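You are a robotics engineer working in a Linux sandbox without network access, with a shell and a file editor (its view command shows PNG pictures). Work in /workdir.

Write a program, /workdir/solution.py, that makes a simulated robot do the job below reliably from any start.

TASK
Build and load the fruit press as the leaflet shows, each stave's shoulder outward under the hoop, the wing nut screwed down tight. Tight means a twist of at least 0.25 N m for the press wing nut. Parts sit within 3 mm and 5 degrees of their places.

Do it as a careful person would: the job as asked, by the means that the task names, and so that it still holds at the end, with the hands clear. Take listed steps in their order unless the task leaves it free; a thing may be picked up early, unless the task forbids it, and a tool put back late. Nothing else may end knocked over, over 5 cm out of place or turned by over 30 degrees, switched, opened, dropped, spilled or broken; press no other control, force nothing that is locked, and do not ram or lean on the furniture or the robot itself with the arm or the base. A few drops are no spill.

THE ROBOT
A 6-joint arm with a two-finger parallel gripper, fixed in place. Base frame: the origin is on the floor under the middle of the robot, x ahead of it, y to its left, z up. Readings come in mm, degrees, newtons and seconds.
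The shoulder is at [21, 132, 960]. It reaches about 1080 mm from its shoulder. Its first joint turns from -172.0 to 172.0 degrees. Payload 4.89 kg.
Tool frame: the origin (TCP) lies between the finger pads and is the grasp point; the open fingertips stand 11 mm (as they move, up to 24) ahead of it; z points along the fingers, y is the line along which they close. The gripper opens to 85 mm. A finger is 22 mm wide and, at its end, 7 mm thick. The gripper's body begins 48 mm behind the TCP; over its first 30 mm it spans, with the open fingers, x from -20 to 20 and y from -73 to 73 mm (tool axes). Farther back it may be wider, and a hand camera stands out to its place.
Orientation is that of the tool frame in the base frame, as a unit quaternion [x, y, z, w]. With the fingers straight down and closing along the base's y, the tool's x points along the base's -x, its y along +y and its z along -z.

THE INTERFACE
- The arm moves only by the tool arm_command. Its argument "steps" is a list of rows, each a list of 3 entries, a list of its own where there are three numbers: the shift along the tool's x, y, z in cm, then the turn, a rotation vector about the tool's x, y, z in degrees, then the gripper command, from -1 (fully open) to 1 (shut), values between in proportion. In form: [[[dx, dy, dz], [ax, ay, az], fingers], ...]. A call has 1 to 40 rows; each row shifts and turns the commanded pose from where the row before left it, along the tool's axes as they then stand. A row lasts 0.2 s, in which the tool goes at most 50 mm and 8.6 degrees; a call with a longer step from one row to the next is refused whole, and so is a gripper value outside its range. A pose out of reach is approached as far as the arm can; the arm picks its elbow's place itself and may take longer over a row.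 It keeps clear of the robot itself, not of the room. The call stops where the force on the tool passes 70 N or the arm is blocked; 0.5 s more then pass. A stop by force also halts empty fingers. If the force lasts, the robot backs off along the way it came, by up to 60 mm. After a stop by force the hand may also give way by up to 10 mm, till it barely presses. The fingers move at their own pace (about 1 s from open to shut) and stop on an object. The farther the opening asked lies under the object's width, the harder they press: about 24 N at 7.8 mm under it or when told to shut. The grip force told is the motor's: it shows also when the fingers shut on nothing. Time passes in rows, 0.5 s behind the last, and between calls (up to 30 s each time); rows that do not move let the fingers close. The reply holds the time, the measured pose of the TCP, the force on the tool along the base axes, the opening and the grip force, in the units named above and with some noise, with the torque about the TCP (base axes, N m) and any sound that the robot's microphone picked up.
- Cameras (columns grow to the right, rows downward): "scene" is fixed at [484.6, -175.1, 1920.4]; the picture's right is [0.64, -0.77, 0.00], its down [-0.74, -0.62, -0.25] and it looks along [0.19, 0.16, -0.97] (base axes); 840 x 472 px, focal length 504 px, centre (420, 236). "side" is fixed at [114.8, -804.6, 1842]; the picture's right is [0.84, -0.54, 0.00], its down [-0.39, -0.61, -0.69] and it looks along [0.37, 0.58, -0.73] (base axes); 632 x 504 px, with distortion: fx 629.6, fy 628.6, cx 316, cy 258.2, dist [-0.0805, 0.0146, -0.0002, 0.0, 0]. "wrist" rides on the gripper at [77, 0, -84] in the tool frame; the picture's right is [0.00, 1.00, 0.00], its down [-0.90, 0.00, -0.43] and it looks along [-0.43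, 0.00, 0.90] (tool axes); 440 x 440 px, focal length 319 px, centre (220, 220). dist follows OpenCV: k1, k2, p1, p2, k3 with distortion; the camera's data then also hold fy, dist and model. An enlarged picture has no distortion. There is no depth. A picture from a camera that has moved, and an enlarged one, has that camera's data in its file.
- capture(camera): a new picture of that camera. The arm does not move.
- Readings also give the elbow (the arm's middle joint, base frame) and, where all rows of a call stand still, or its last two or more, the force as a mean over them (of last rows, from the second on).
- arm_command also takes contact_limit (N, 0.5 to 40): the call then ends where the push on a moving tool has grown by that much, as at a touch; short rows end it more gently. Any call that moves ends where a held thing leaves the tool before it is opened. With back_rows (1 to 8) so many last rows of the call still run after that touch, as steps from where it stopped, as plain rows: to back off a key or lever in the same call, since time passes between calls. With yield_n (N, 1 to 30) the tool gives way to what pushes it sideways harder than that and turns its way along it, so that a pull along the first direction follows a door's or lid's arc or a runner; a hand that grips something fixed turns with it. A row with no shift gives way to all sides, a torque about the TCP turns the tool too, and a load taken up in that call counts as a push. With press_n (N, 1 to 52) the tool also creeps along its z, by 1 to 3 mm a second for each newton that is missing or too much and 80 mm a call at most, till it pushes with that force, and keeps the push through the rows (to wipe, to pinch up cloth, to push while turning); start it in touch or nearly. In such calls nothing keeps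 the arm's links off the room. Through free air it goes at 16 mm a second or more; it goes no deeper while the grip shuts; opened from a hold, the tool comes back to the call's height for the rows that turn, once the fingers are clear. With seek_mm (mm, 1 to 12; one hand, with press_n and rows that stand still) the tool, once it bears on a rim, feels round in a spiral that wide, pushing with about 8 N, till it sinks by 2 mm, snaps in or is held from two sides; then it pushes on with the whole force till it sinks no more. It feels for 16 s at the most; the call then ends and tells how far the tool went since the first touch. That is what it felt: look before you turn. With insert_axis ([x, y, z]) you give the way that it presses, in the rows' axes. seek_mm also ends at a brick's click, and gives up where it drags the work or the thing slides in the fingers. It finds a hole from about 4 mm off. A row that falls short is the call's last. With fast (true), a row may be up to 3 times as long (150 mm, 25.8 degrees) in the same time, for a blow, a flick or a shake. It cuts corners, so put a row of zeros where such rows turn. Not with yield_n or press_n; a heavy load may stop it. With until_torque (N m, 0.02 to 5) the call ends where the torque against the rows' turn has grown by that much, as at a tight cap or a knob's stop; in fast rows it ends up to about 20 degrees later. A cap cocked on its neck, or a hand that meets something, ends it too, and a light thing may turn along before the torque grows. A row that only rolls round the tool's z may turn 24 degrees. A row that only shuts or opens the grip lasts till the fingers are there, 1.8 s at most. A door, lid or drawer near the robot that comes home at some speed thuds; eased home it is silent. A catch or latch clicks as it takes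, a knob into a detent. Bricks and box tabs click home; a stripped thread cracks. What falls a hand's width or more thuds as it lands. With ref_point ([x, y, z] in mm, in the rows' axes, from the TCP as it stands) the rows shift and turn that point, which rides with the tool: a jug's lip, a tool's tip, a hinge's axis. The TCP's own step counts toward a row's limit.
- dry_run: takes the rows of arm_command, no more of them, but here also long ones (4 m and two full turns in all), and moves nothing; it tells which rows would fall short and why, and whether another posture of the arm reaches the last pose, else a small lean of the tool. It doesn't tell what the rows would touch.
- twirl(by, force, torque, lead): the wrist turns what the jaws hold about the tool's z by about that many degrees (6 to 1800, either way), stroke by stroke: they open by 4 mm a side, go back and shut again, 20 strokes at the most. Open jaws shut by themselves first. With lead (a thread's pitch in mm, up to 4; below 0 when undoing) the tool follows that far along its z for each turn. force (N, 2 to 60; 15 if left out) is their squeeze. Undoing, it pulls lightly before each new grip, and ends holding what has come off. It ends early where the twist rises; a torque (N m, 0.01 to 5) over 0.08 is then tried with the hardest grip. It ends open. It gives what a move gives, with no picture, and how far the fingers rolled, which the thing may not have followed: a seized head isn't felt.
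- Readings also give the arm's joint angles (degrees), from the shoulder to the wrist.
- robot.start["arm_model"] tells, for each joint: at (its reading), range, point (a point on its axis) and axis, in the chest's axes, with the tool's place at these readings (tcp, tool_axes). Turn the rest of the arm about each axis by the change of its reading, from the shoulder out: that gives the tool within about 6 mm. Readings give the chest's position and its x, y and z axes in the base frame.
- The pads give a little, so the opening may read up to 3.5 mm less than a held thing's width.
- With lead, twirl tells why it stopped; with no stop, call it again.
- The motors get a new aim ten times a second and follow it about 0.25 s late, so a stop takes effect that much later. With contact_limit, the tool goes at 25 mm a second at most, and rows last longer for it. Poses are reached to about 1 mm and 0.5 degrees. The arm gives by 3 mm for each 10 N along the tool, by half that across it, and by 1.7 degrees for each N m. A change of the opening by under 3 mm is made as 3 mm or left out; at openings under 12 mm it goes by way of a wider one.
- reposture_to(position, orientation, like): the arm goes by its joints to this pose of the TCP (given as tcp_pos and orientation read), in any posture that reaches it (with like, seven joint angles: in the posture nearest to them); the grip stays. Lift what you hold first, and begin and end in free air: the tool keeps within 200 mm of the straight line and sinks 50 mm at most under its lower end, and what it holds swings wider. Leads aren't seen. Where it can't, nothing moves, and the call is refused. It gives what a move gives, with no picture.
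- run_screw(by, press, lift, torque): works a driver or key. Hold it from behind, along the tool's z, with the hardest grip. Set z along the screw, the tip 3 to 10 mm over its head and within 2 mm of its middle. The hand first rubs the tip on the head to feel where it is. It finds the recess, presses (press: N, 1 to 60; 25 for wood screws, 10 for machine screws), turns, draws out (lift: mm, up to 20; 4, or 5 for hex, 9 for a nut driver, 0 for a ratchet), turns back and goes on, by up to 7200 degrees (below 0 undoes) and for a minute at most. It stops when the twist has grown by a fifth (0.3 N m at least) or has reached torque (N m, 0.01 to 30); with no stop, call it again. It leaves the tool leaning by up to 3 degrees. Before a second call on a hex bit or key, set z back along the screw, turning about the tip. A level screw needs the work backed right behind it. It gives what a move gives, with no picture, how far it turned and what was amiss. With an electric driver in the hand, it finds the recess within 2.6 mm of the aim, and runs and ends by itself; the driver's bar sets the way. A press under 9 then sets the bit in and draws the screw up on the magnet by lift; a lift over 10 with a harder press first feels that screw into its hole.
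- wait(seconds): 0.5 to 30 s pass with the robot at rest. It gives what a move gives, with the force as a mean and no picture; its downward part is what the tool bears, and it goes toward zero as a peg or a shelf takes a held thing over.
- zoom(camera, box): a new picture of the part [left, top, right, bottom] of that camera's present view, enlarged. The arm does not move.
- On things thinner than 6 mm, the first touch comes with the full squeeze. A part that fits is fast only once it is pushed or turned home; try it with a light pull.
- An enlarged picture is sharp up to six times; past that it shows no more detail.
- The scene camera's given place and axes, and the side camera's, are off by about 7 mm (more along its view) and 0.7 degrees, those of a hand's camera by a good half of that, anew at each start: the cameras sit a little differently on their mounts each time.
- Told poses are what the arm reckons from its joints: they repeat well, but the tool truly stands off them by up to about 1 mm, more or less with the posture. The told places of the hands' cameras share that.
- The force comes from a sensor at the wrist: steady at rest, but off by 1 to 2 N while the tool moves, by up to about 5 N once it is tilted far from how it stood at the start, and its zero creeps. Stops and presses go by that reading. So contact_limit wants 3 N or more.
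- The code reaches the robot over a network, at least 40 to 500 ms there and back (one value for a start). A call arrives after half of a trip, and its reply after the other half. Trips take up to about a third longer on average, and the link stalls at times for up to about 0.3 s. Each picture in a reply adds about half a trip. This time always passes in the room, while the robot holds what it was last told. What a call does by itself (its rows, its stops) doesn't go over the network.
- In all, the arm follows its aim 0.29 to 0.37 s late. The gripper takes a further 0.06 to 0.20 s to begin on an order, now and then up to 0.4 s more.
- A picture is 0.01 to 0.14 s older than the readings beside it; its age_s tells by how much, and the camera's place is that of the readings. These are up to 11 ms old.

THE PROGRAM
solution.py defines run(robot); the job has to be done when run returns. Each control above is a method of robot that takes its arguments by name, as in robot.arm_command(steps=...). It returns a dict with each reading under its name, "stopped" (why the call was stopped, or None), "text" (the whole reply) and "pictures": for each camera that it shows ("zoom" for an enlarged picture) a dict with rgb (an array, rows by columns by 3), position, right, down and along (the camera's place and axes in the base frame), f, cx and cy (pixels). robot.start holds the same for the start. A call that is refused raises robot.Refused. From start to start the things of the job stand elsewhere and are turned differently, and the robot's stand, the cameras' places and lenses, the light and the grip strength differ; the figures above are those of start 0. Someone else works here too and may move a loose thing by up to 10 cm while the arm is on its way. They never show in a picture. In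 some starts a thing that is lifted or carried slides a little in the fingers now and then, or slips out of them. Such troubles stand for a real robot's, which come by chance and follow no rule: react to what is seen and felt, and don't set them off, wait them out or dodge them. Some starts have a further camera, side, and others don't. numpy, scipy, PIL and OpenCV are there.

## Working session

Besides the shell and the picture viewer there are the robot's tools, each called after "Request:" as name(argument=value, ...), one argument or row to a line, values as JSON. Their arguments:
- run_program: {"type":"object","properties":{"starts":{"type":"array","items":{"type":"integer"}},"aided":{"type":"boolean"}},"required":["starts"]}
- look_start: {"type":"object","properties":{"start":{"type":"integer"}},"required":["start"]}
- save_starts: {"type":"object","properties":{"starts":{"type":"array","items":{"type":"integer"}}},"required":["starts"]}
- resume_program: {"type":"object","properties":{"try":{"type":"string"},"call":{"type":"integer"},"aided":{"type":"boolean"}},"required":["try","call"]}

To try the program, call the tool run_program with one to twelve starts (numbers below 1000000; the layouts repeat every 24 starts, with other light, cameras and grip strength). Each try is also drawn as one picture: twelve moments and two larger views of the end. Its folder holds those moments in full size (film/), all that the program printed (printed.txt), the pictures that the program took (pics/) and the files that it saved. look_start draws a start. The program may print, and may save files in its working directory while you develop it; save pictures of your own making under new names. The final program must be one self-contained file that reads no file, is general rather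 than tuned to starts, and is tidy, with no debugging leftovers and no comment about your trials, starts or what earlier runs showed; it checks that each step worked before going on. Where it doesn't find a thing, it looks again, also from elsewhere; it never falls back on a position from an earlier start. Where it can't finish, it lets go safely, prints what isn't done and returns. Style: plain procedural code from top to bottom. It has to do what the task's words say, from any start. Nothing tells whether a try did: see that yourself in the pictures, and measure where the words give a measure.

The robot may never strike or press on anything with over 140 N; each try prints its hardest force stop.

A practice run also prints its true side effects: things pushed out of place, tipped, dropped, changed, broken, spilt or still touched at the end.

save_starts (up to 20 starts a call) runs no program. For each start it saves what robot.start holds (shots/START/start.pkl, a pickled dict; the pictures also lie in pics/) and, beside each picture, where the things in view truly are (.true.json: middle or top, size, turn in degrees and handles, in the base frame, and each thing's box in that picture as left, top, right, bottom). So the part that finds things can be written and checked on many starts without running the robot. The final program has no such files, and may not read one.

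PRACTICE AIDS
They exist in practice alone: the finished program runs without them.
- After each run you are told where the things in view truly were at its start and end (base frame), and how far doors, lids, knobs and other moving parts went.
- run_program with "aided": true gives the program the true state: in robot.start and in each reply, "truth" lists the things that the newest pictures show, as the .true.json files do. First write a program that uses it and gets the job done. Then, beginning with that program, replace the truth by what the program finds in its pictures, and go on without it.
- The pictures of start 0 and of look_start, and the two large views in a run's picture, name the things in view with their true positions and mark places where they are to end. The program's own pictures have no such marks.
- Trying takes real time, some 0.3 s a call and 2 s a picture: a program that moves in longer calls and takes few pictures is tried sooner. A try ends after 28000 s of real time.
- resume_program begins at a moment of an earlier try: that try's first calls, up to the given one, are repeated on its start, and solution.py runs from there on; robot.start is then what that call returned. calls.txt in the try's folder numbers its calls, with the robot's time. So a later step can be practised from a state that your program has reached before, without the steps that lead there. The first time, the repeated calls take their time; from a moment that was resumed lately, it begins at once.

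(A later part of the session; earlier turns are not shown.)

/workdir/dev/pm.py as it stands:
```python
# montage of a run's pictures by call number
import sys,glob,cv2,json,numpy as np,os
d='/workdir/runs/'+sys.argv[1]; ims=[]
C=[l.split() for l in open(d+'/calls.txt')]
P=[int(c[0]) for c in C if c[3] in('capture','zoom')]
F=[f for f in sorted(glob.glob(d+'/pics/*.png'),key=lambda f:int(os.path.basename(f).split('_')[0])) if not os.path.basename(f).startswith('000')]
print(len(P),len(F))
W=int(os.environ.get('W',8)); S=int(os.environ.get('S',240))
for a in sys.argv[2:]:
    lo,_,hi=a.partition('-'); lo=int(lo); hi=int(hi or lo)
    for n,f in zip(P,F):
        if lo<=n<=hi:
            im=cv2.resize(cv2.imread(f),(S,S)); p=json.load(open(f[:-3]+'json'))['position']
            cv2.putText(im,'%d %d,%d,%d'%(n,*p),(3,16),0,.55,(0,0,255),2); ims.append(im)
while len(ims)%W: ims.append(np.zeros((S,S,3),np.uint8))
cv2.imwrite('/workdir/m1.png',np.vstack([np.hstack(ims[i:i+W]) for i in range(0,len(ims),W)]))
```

View /workdir/m_230.png

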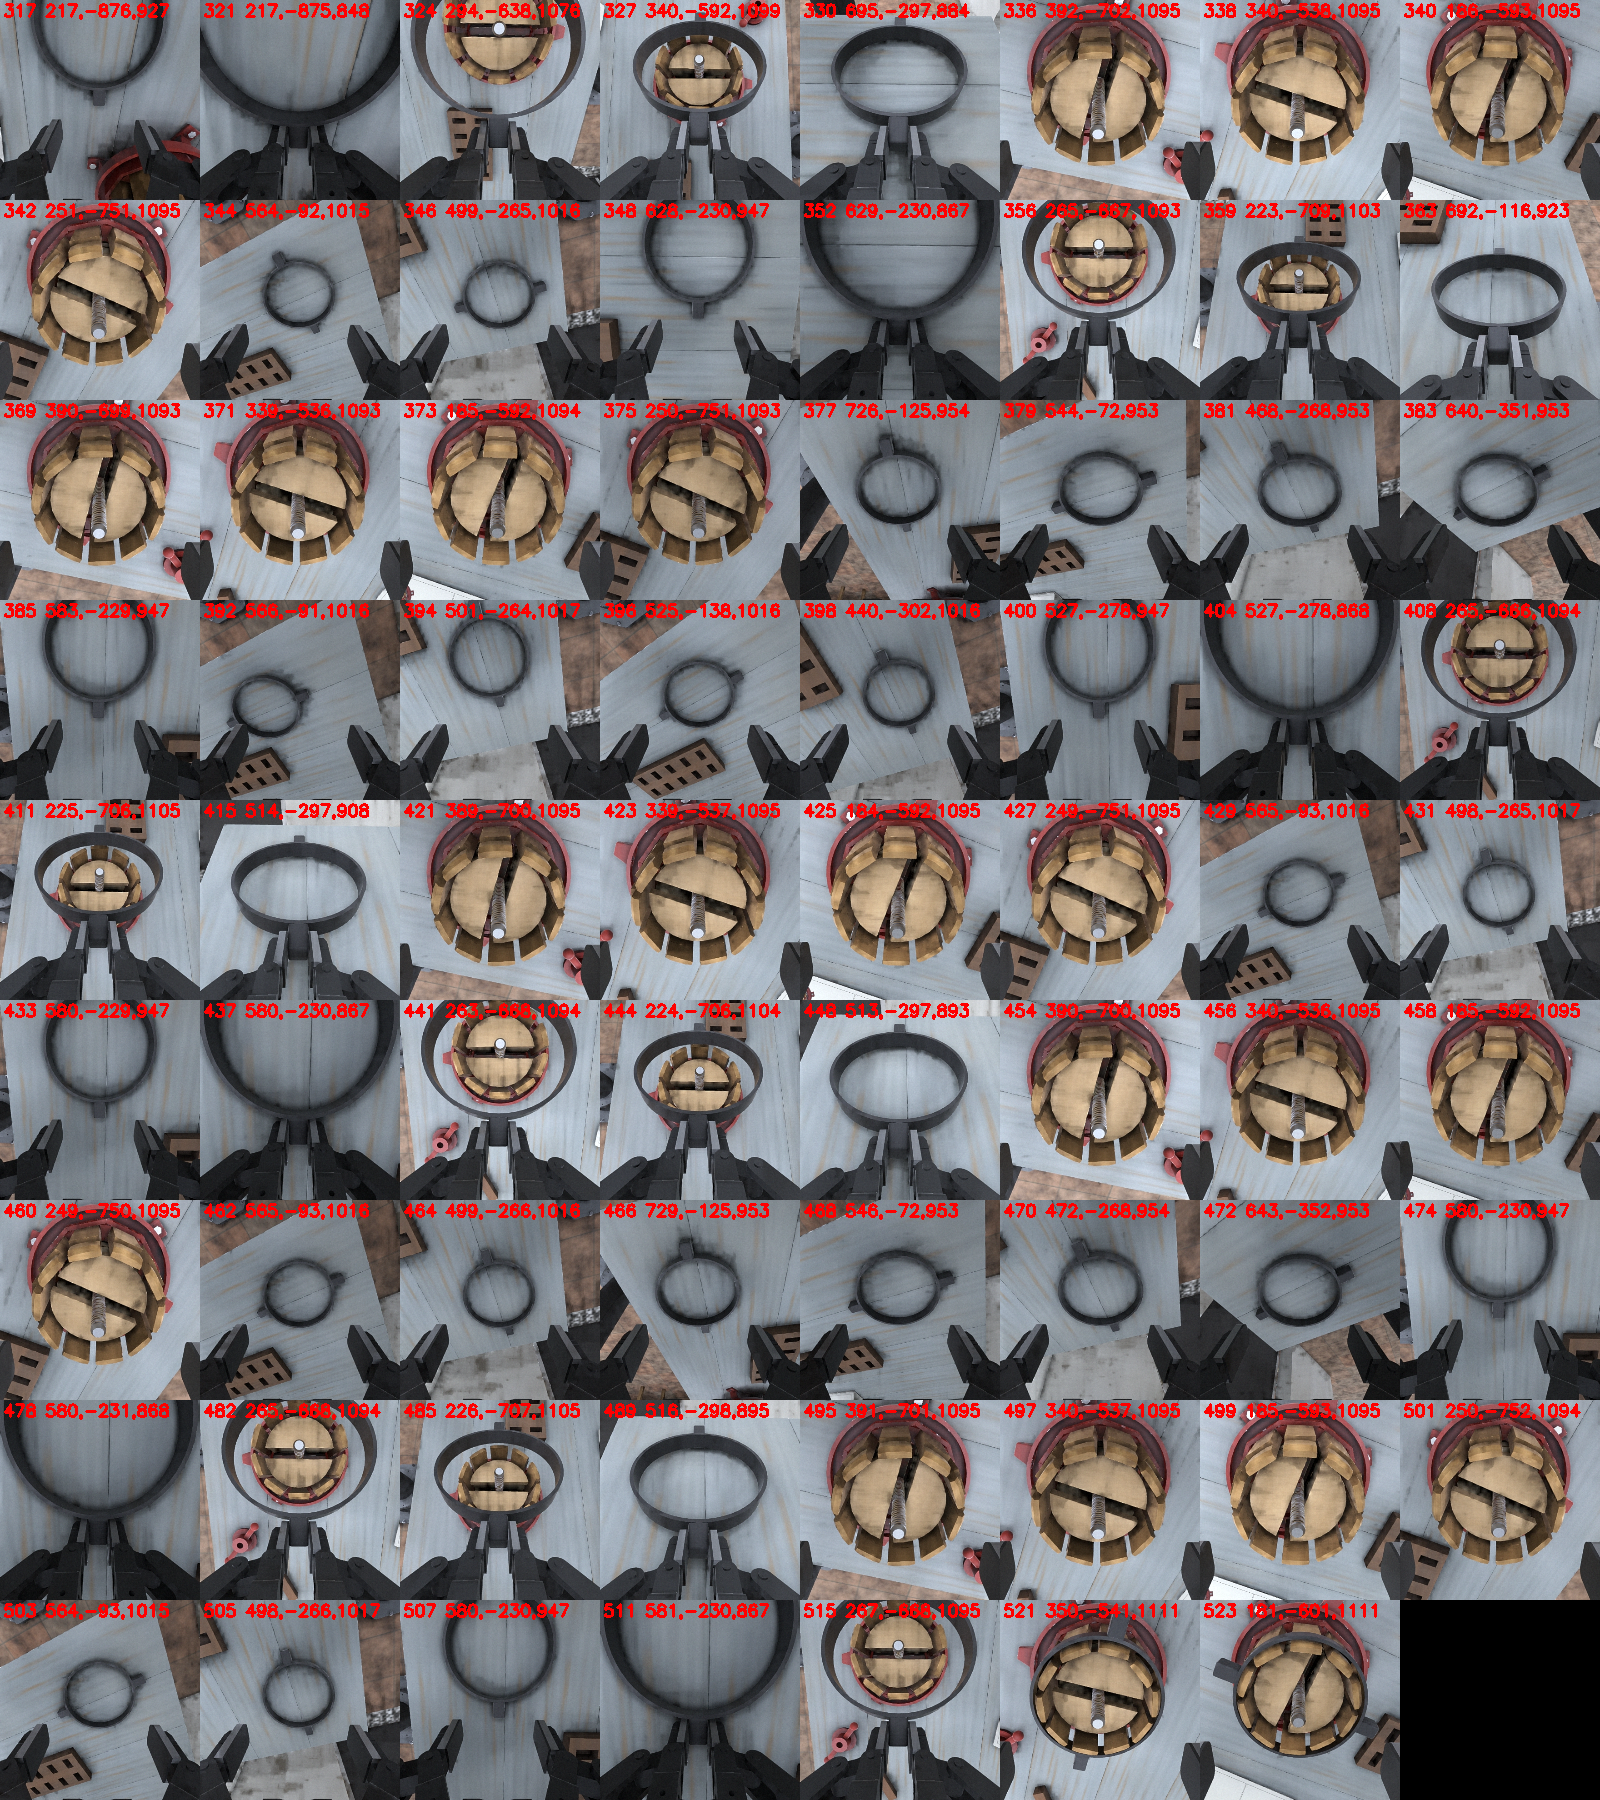

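View /workdir/m_217.png

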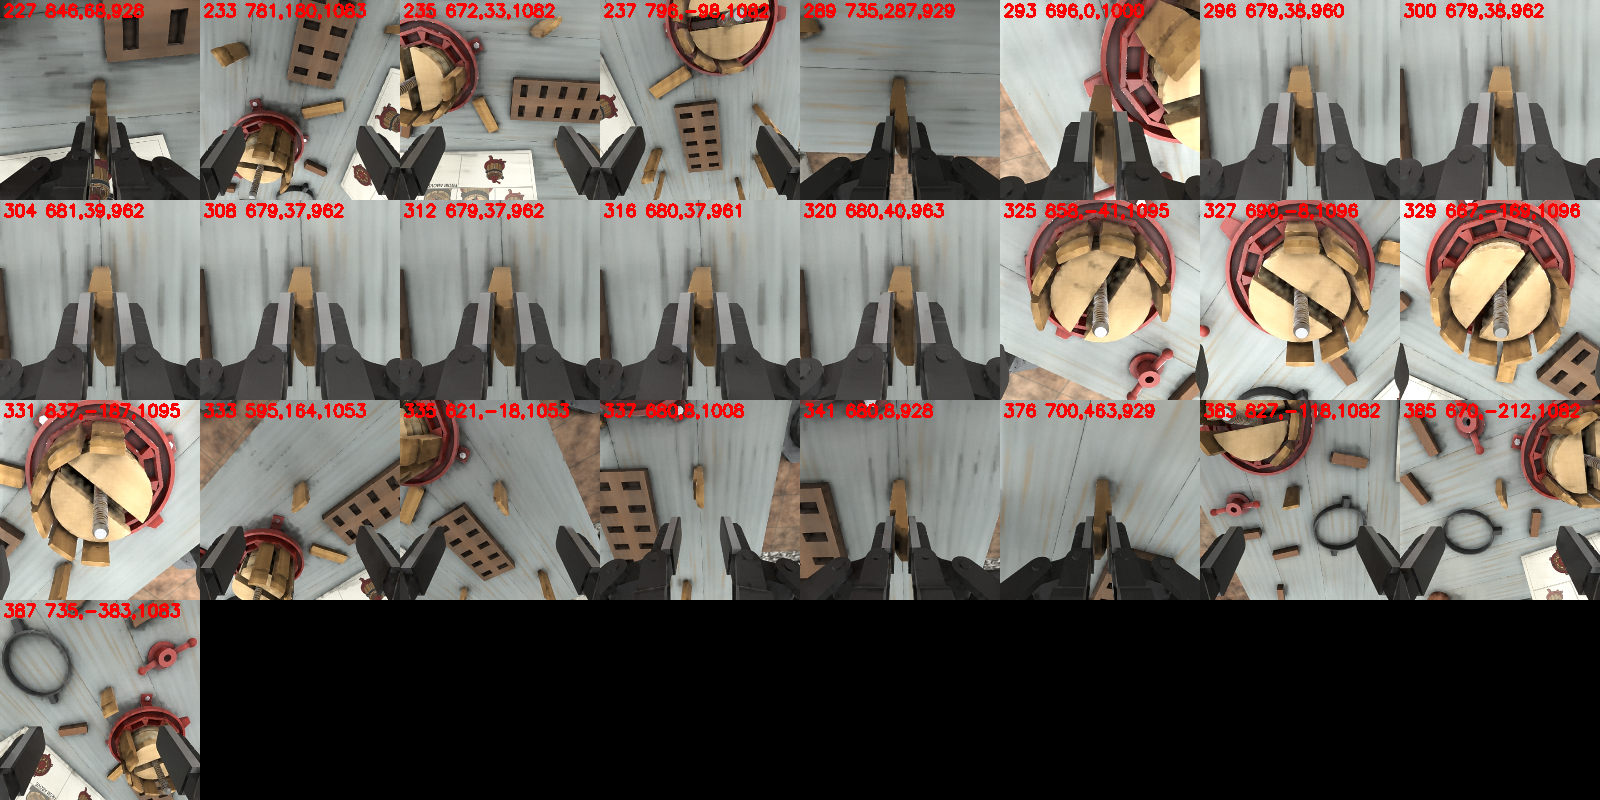

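View /workdir/m_224.png

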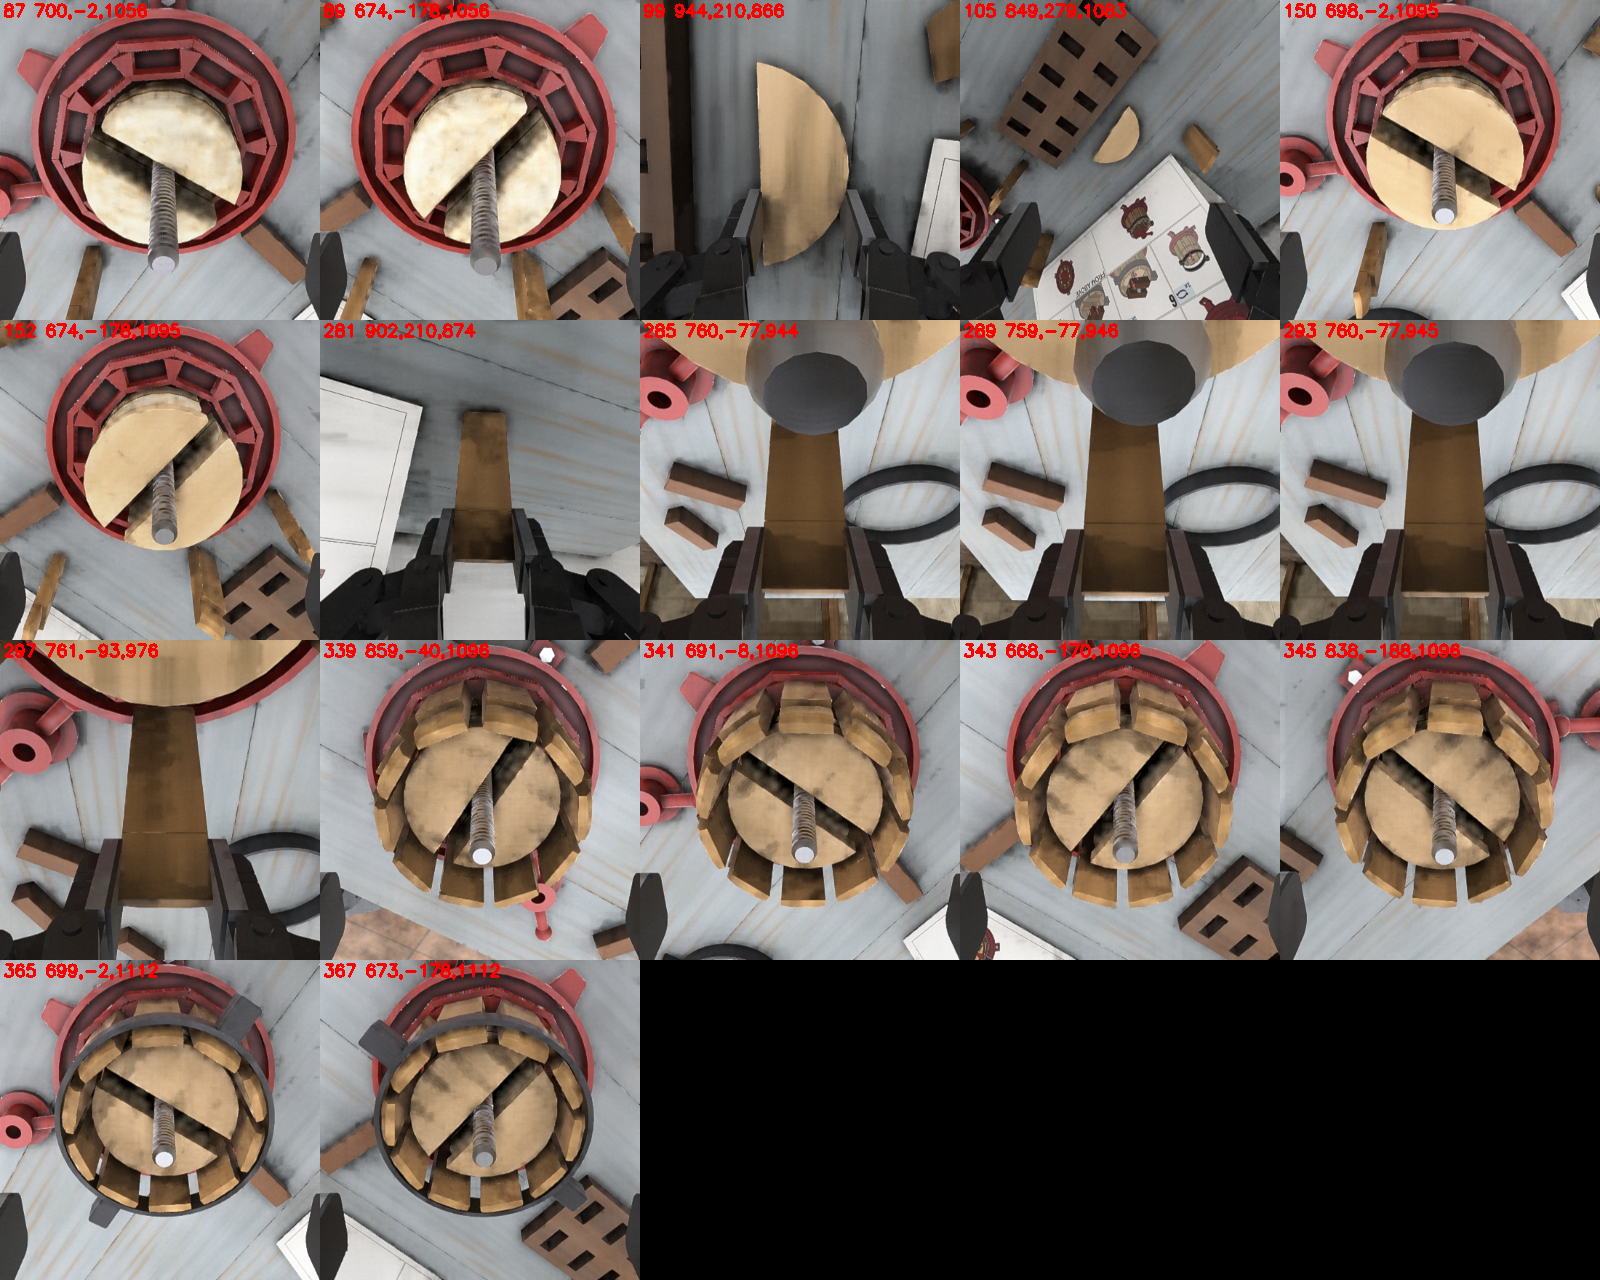

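View /workdir/m_238.png

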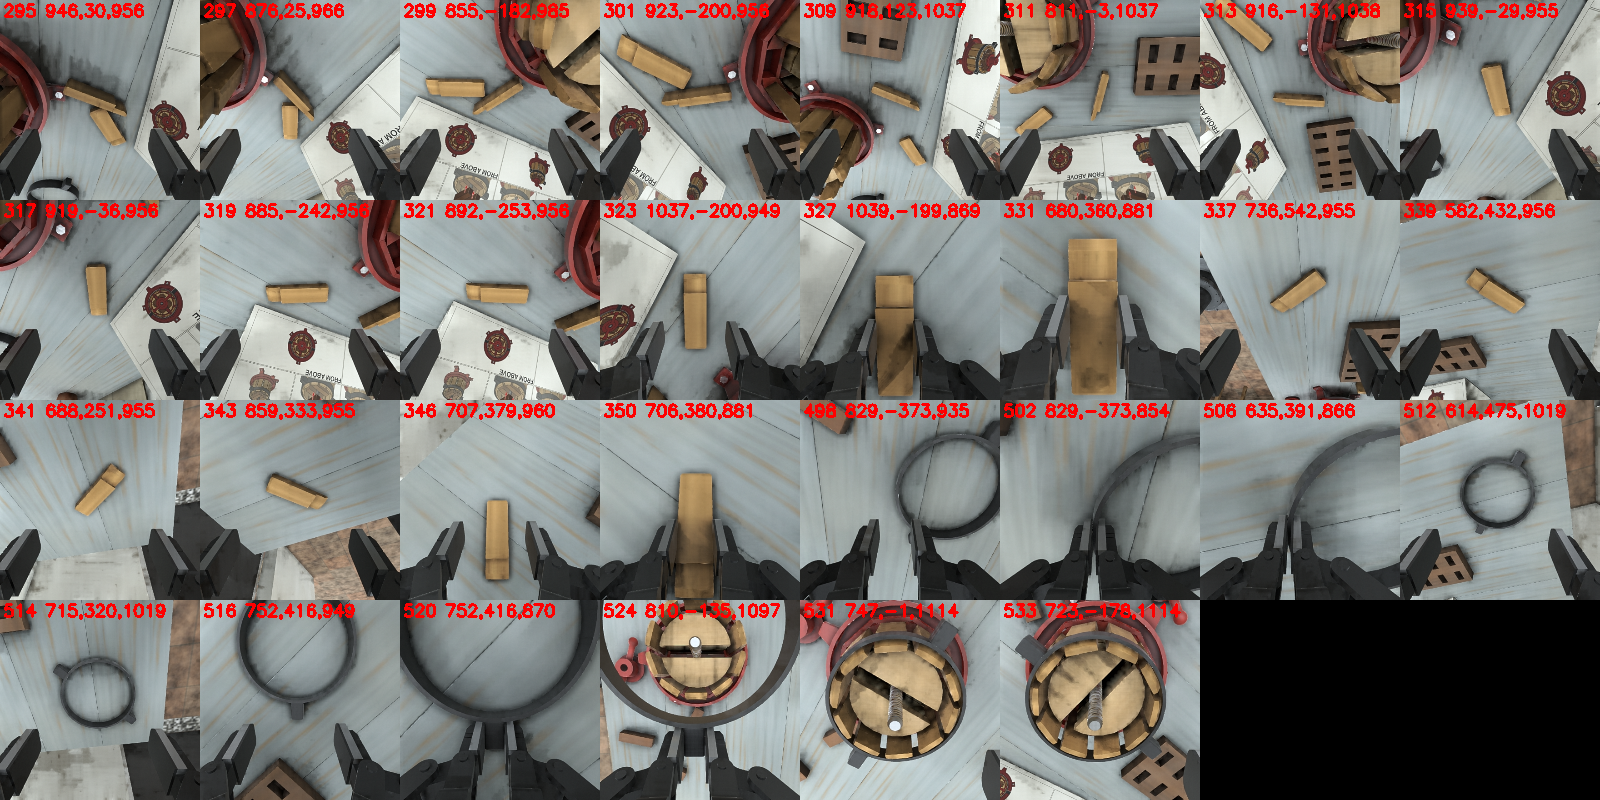

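```bash
cd /workdir; export S=240 W=6; python dev/pm.py 090_start235 378-410; cp m1.png m_a.png; python dev/pm.py 090_start239 123-155; python - <<'E'
import cv2,numpy as np
cv2.imwrite('m_b.png',np.vstack([cv2.imread('m_a.png'),cv2.imread('m1.png')]))
E
cmp solution.py dev/final_087.py && echo unchanged; for r in runs/08[789]_* runs/090_*; do cmp -s $r/solution.py solution.py || echo DIFF $r; done; grep -nE "open\(|truth|pickle|imwrite|\.save|np\.load|sleep|TODO|debug" solution.py; grep -n "print(" solution.py; grep -n "^import\|^from" solution.py; python -m py_compile solution.py && echo compiles
```

```text
171 171
158 158
unchanged
2157:        print("The robot refused a call:", refusal)
2164:    print("Not done: " + ", ".join(undone) + "." if undone else "The press is built and loaded, and its nut is tight.")
8:import itertools
9:from collections import Counter
11:import cv2
12:import numpy as np
13:from scipy import ndimage
14:from scipy.spatial import ConvexHull, KDTree
15:from scipy.spatial.transform import Rotation
compiles
```

View /workdir/m_b.png

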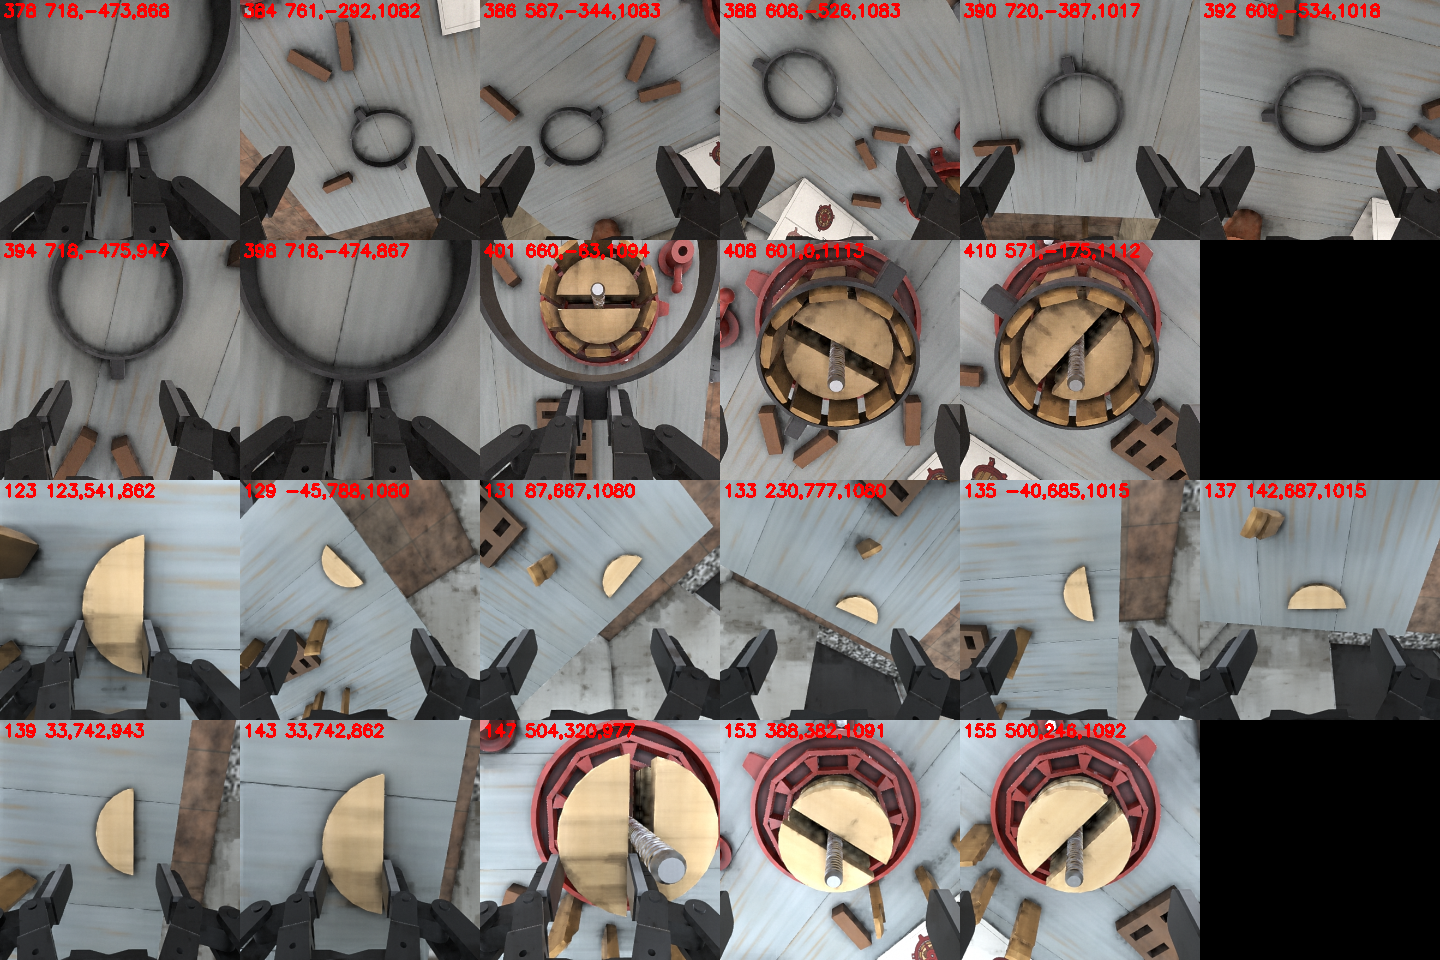

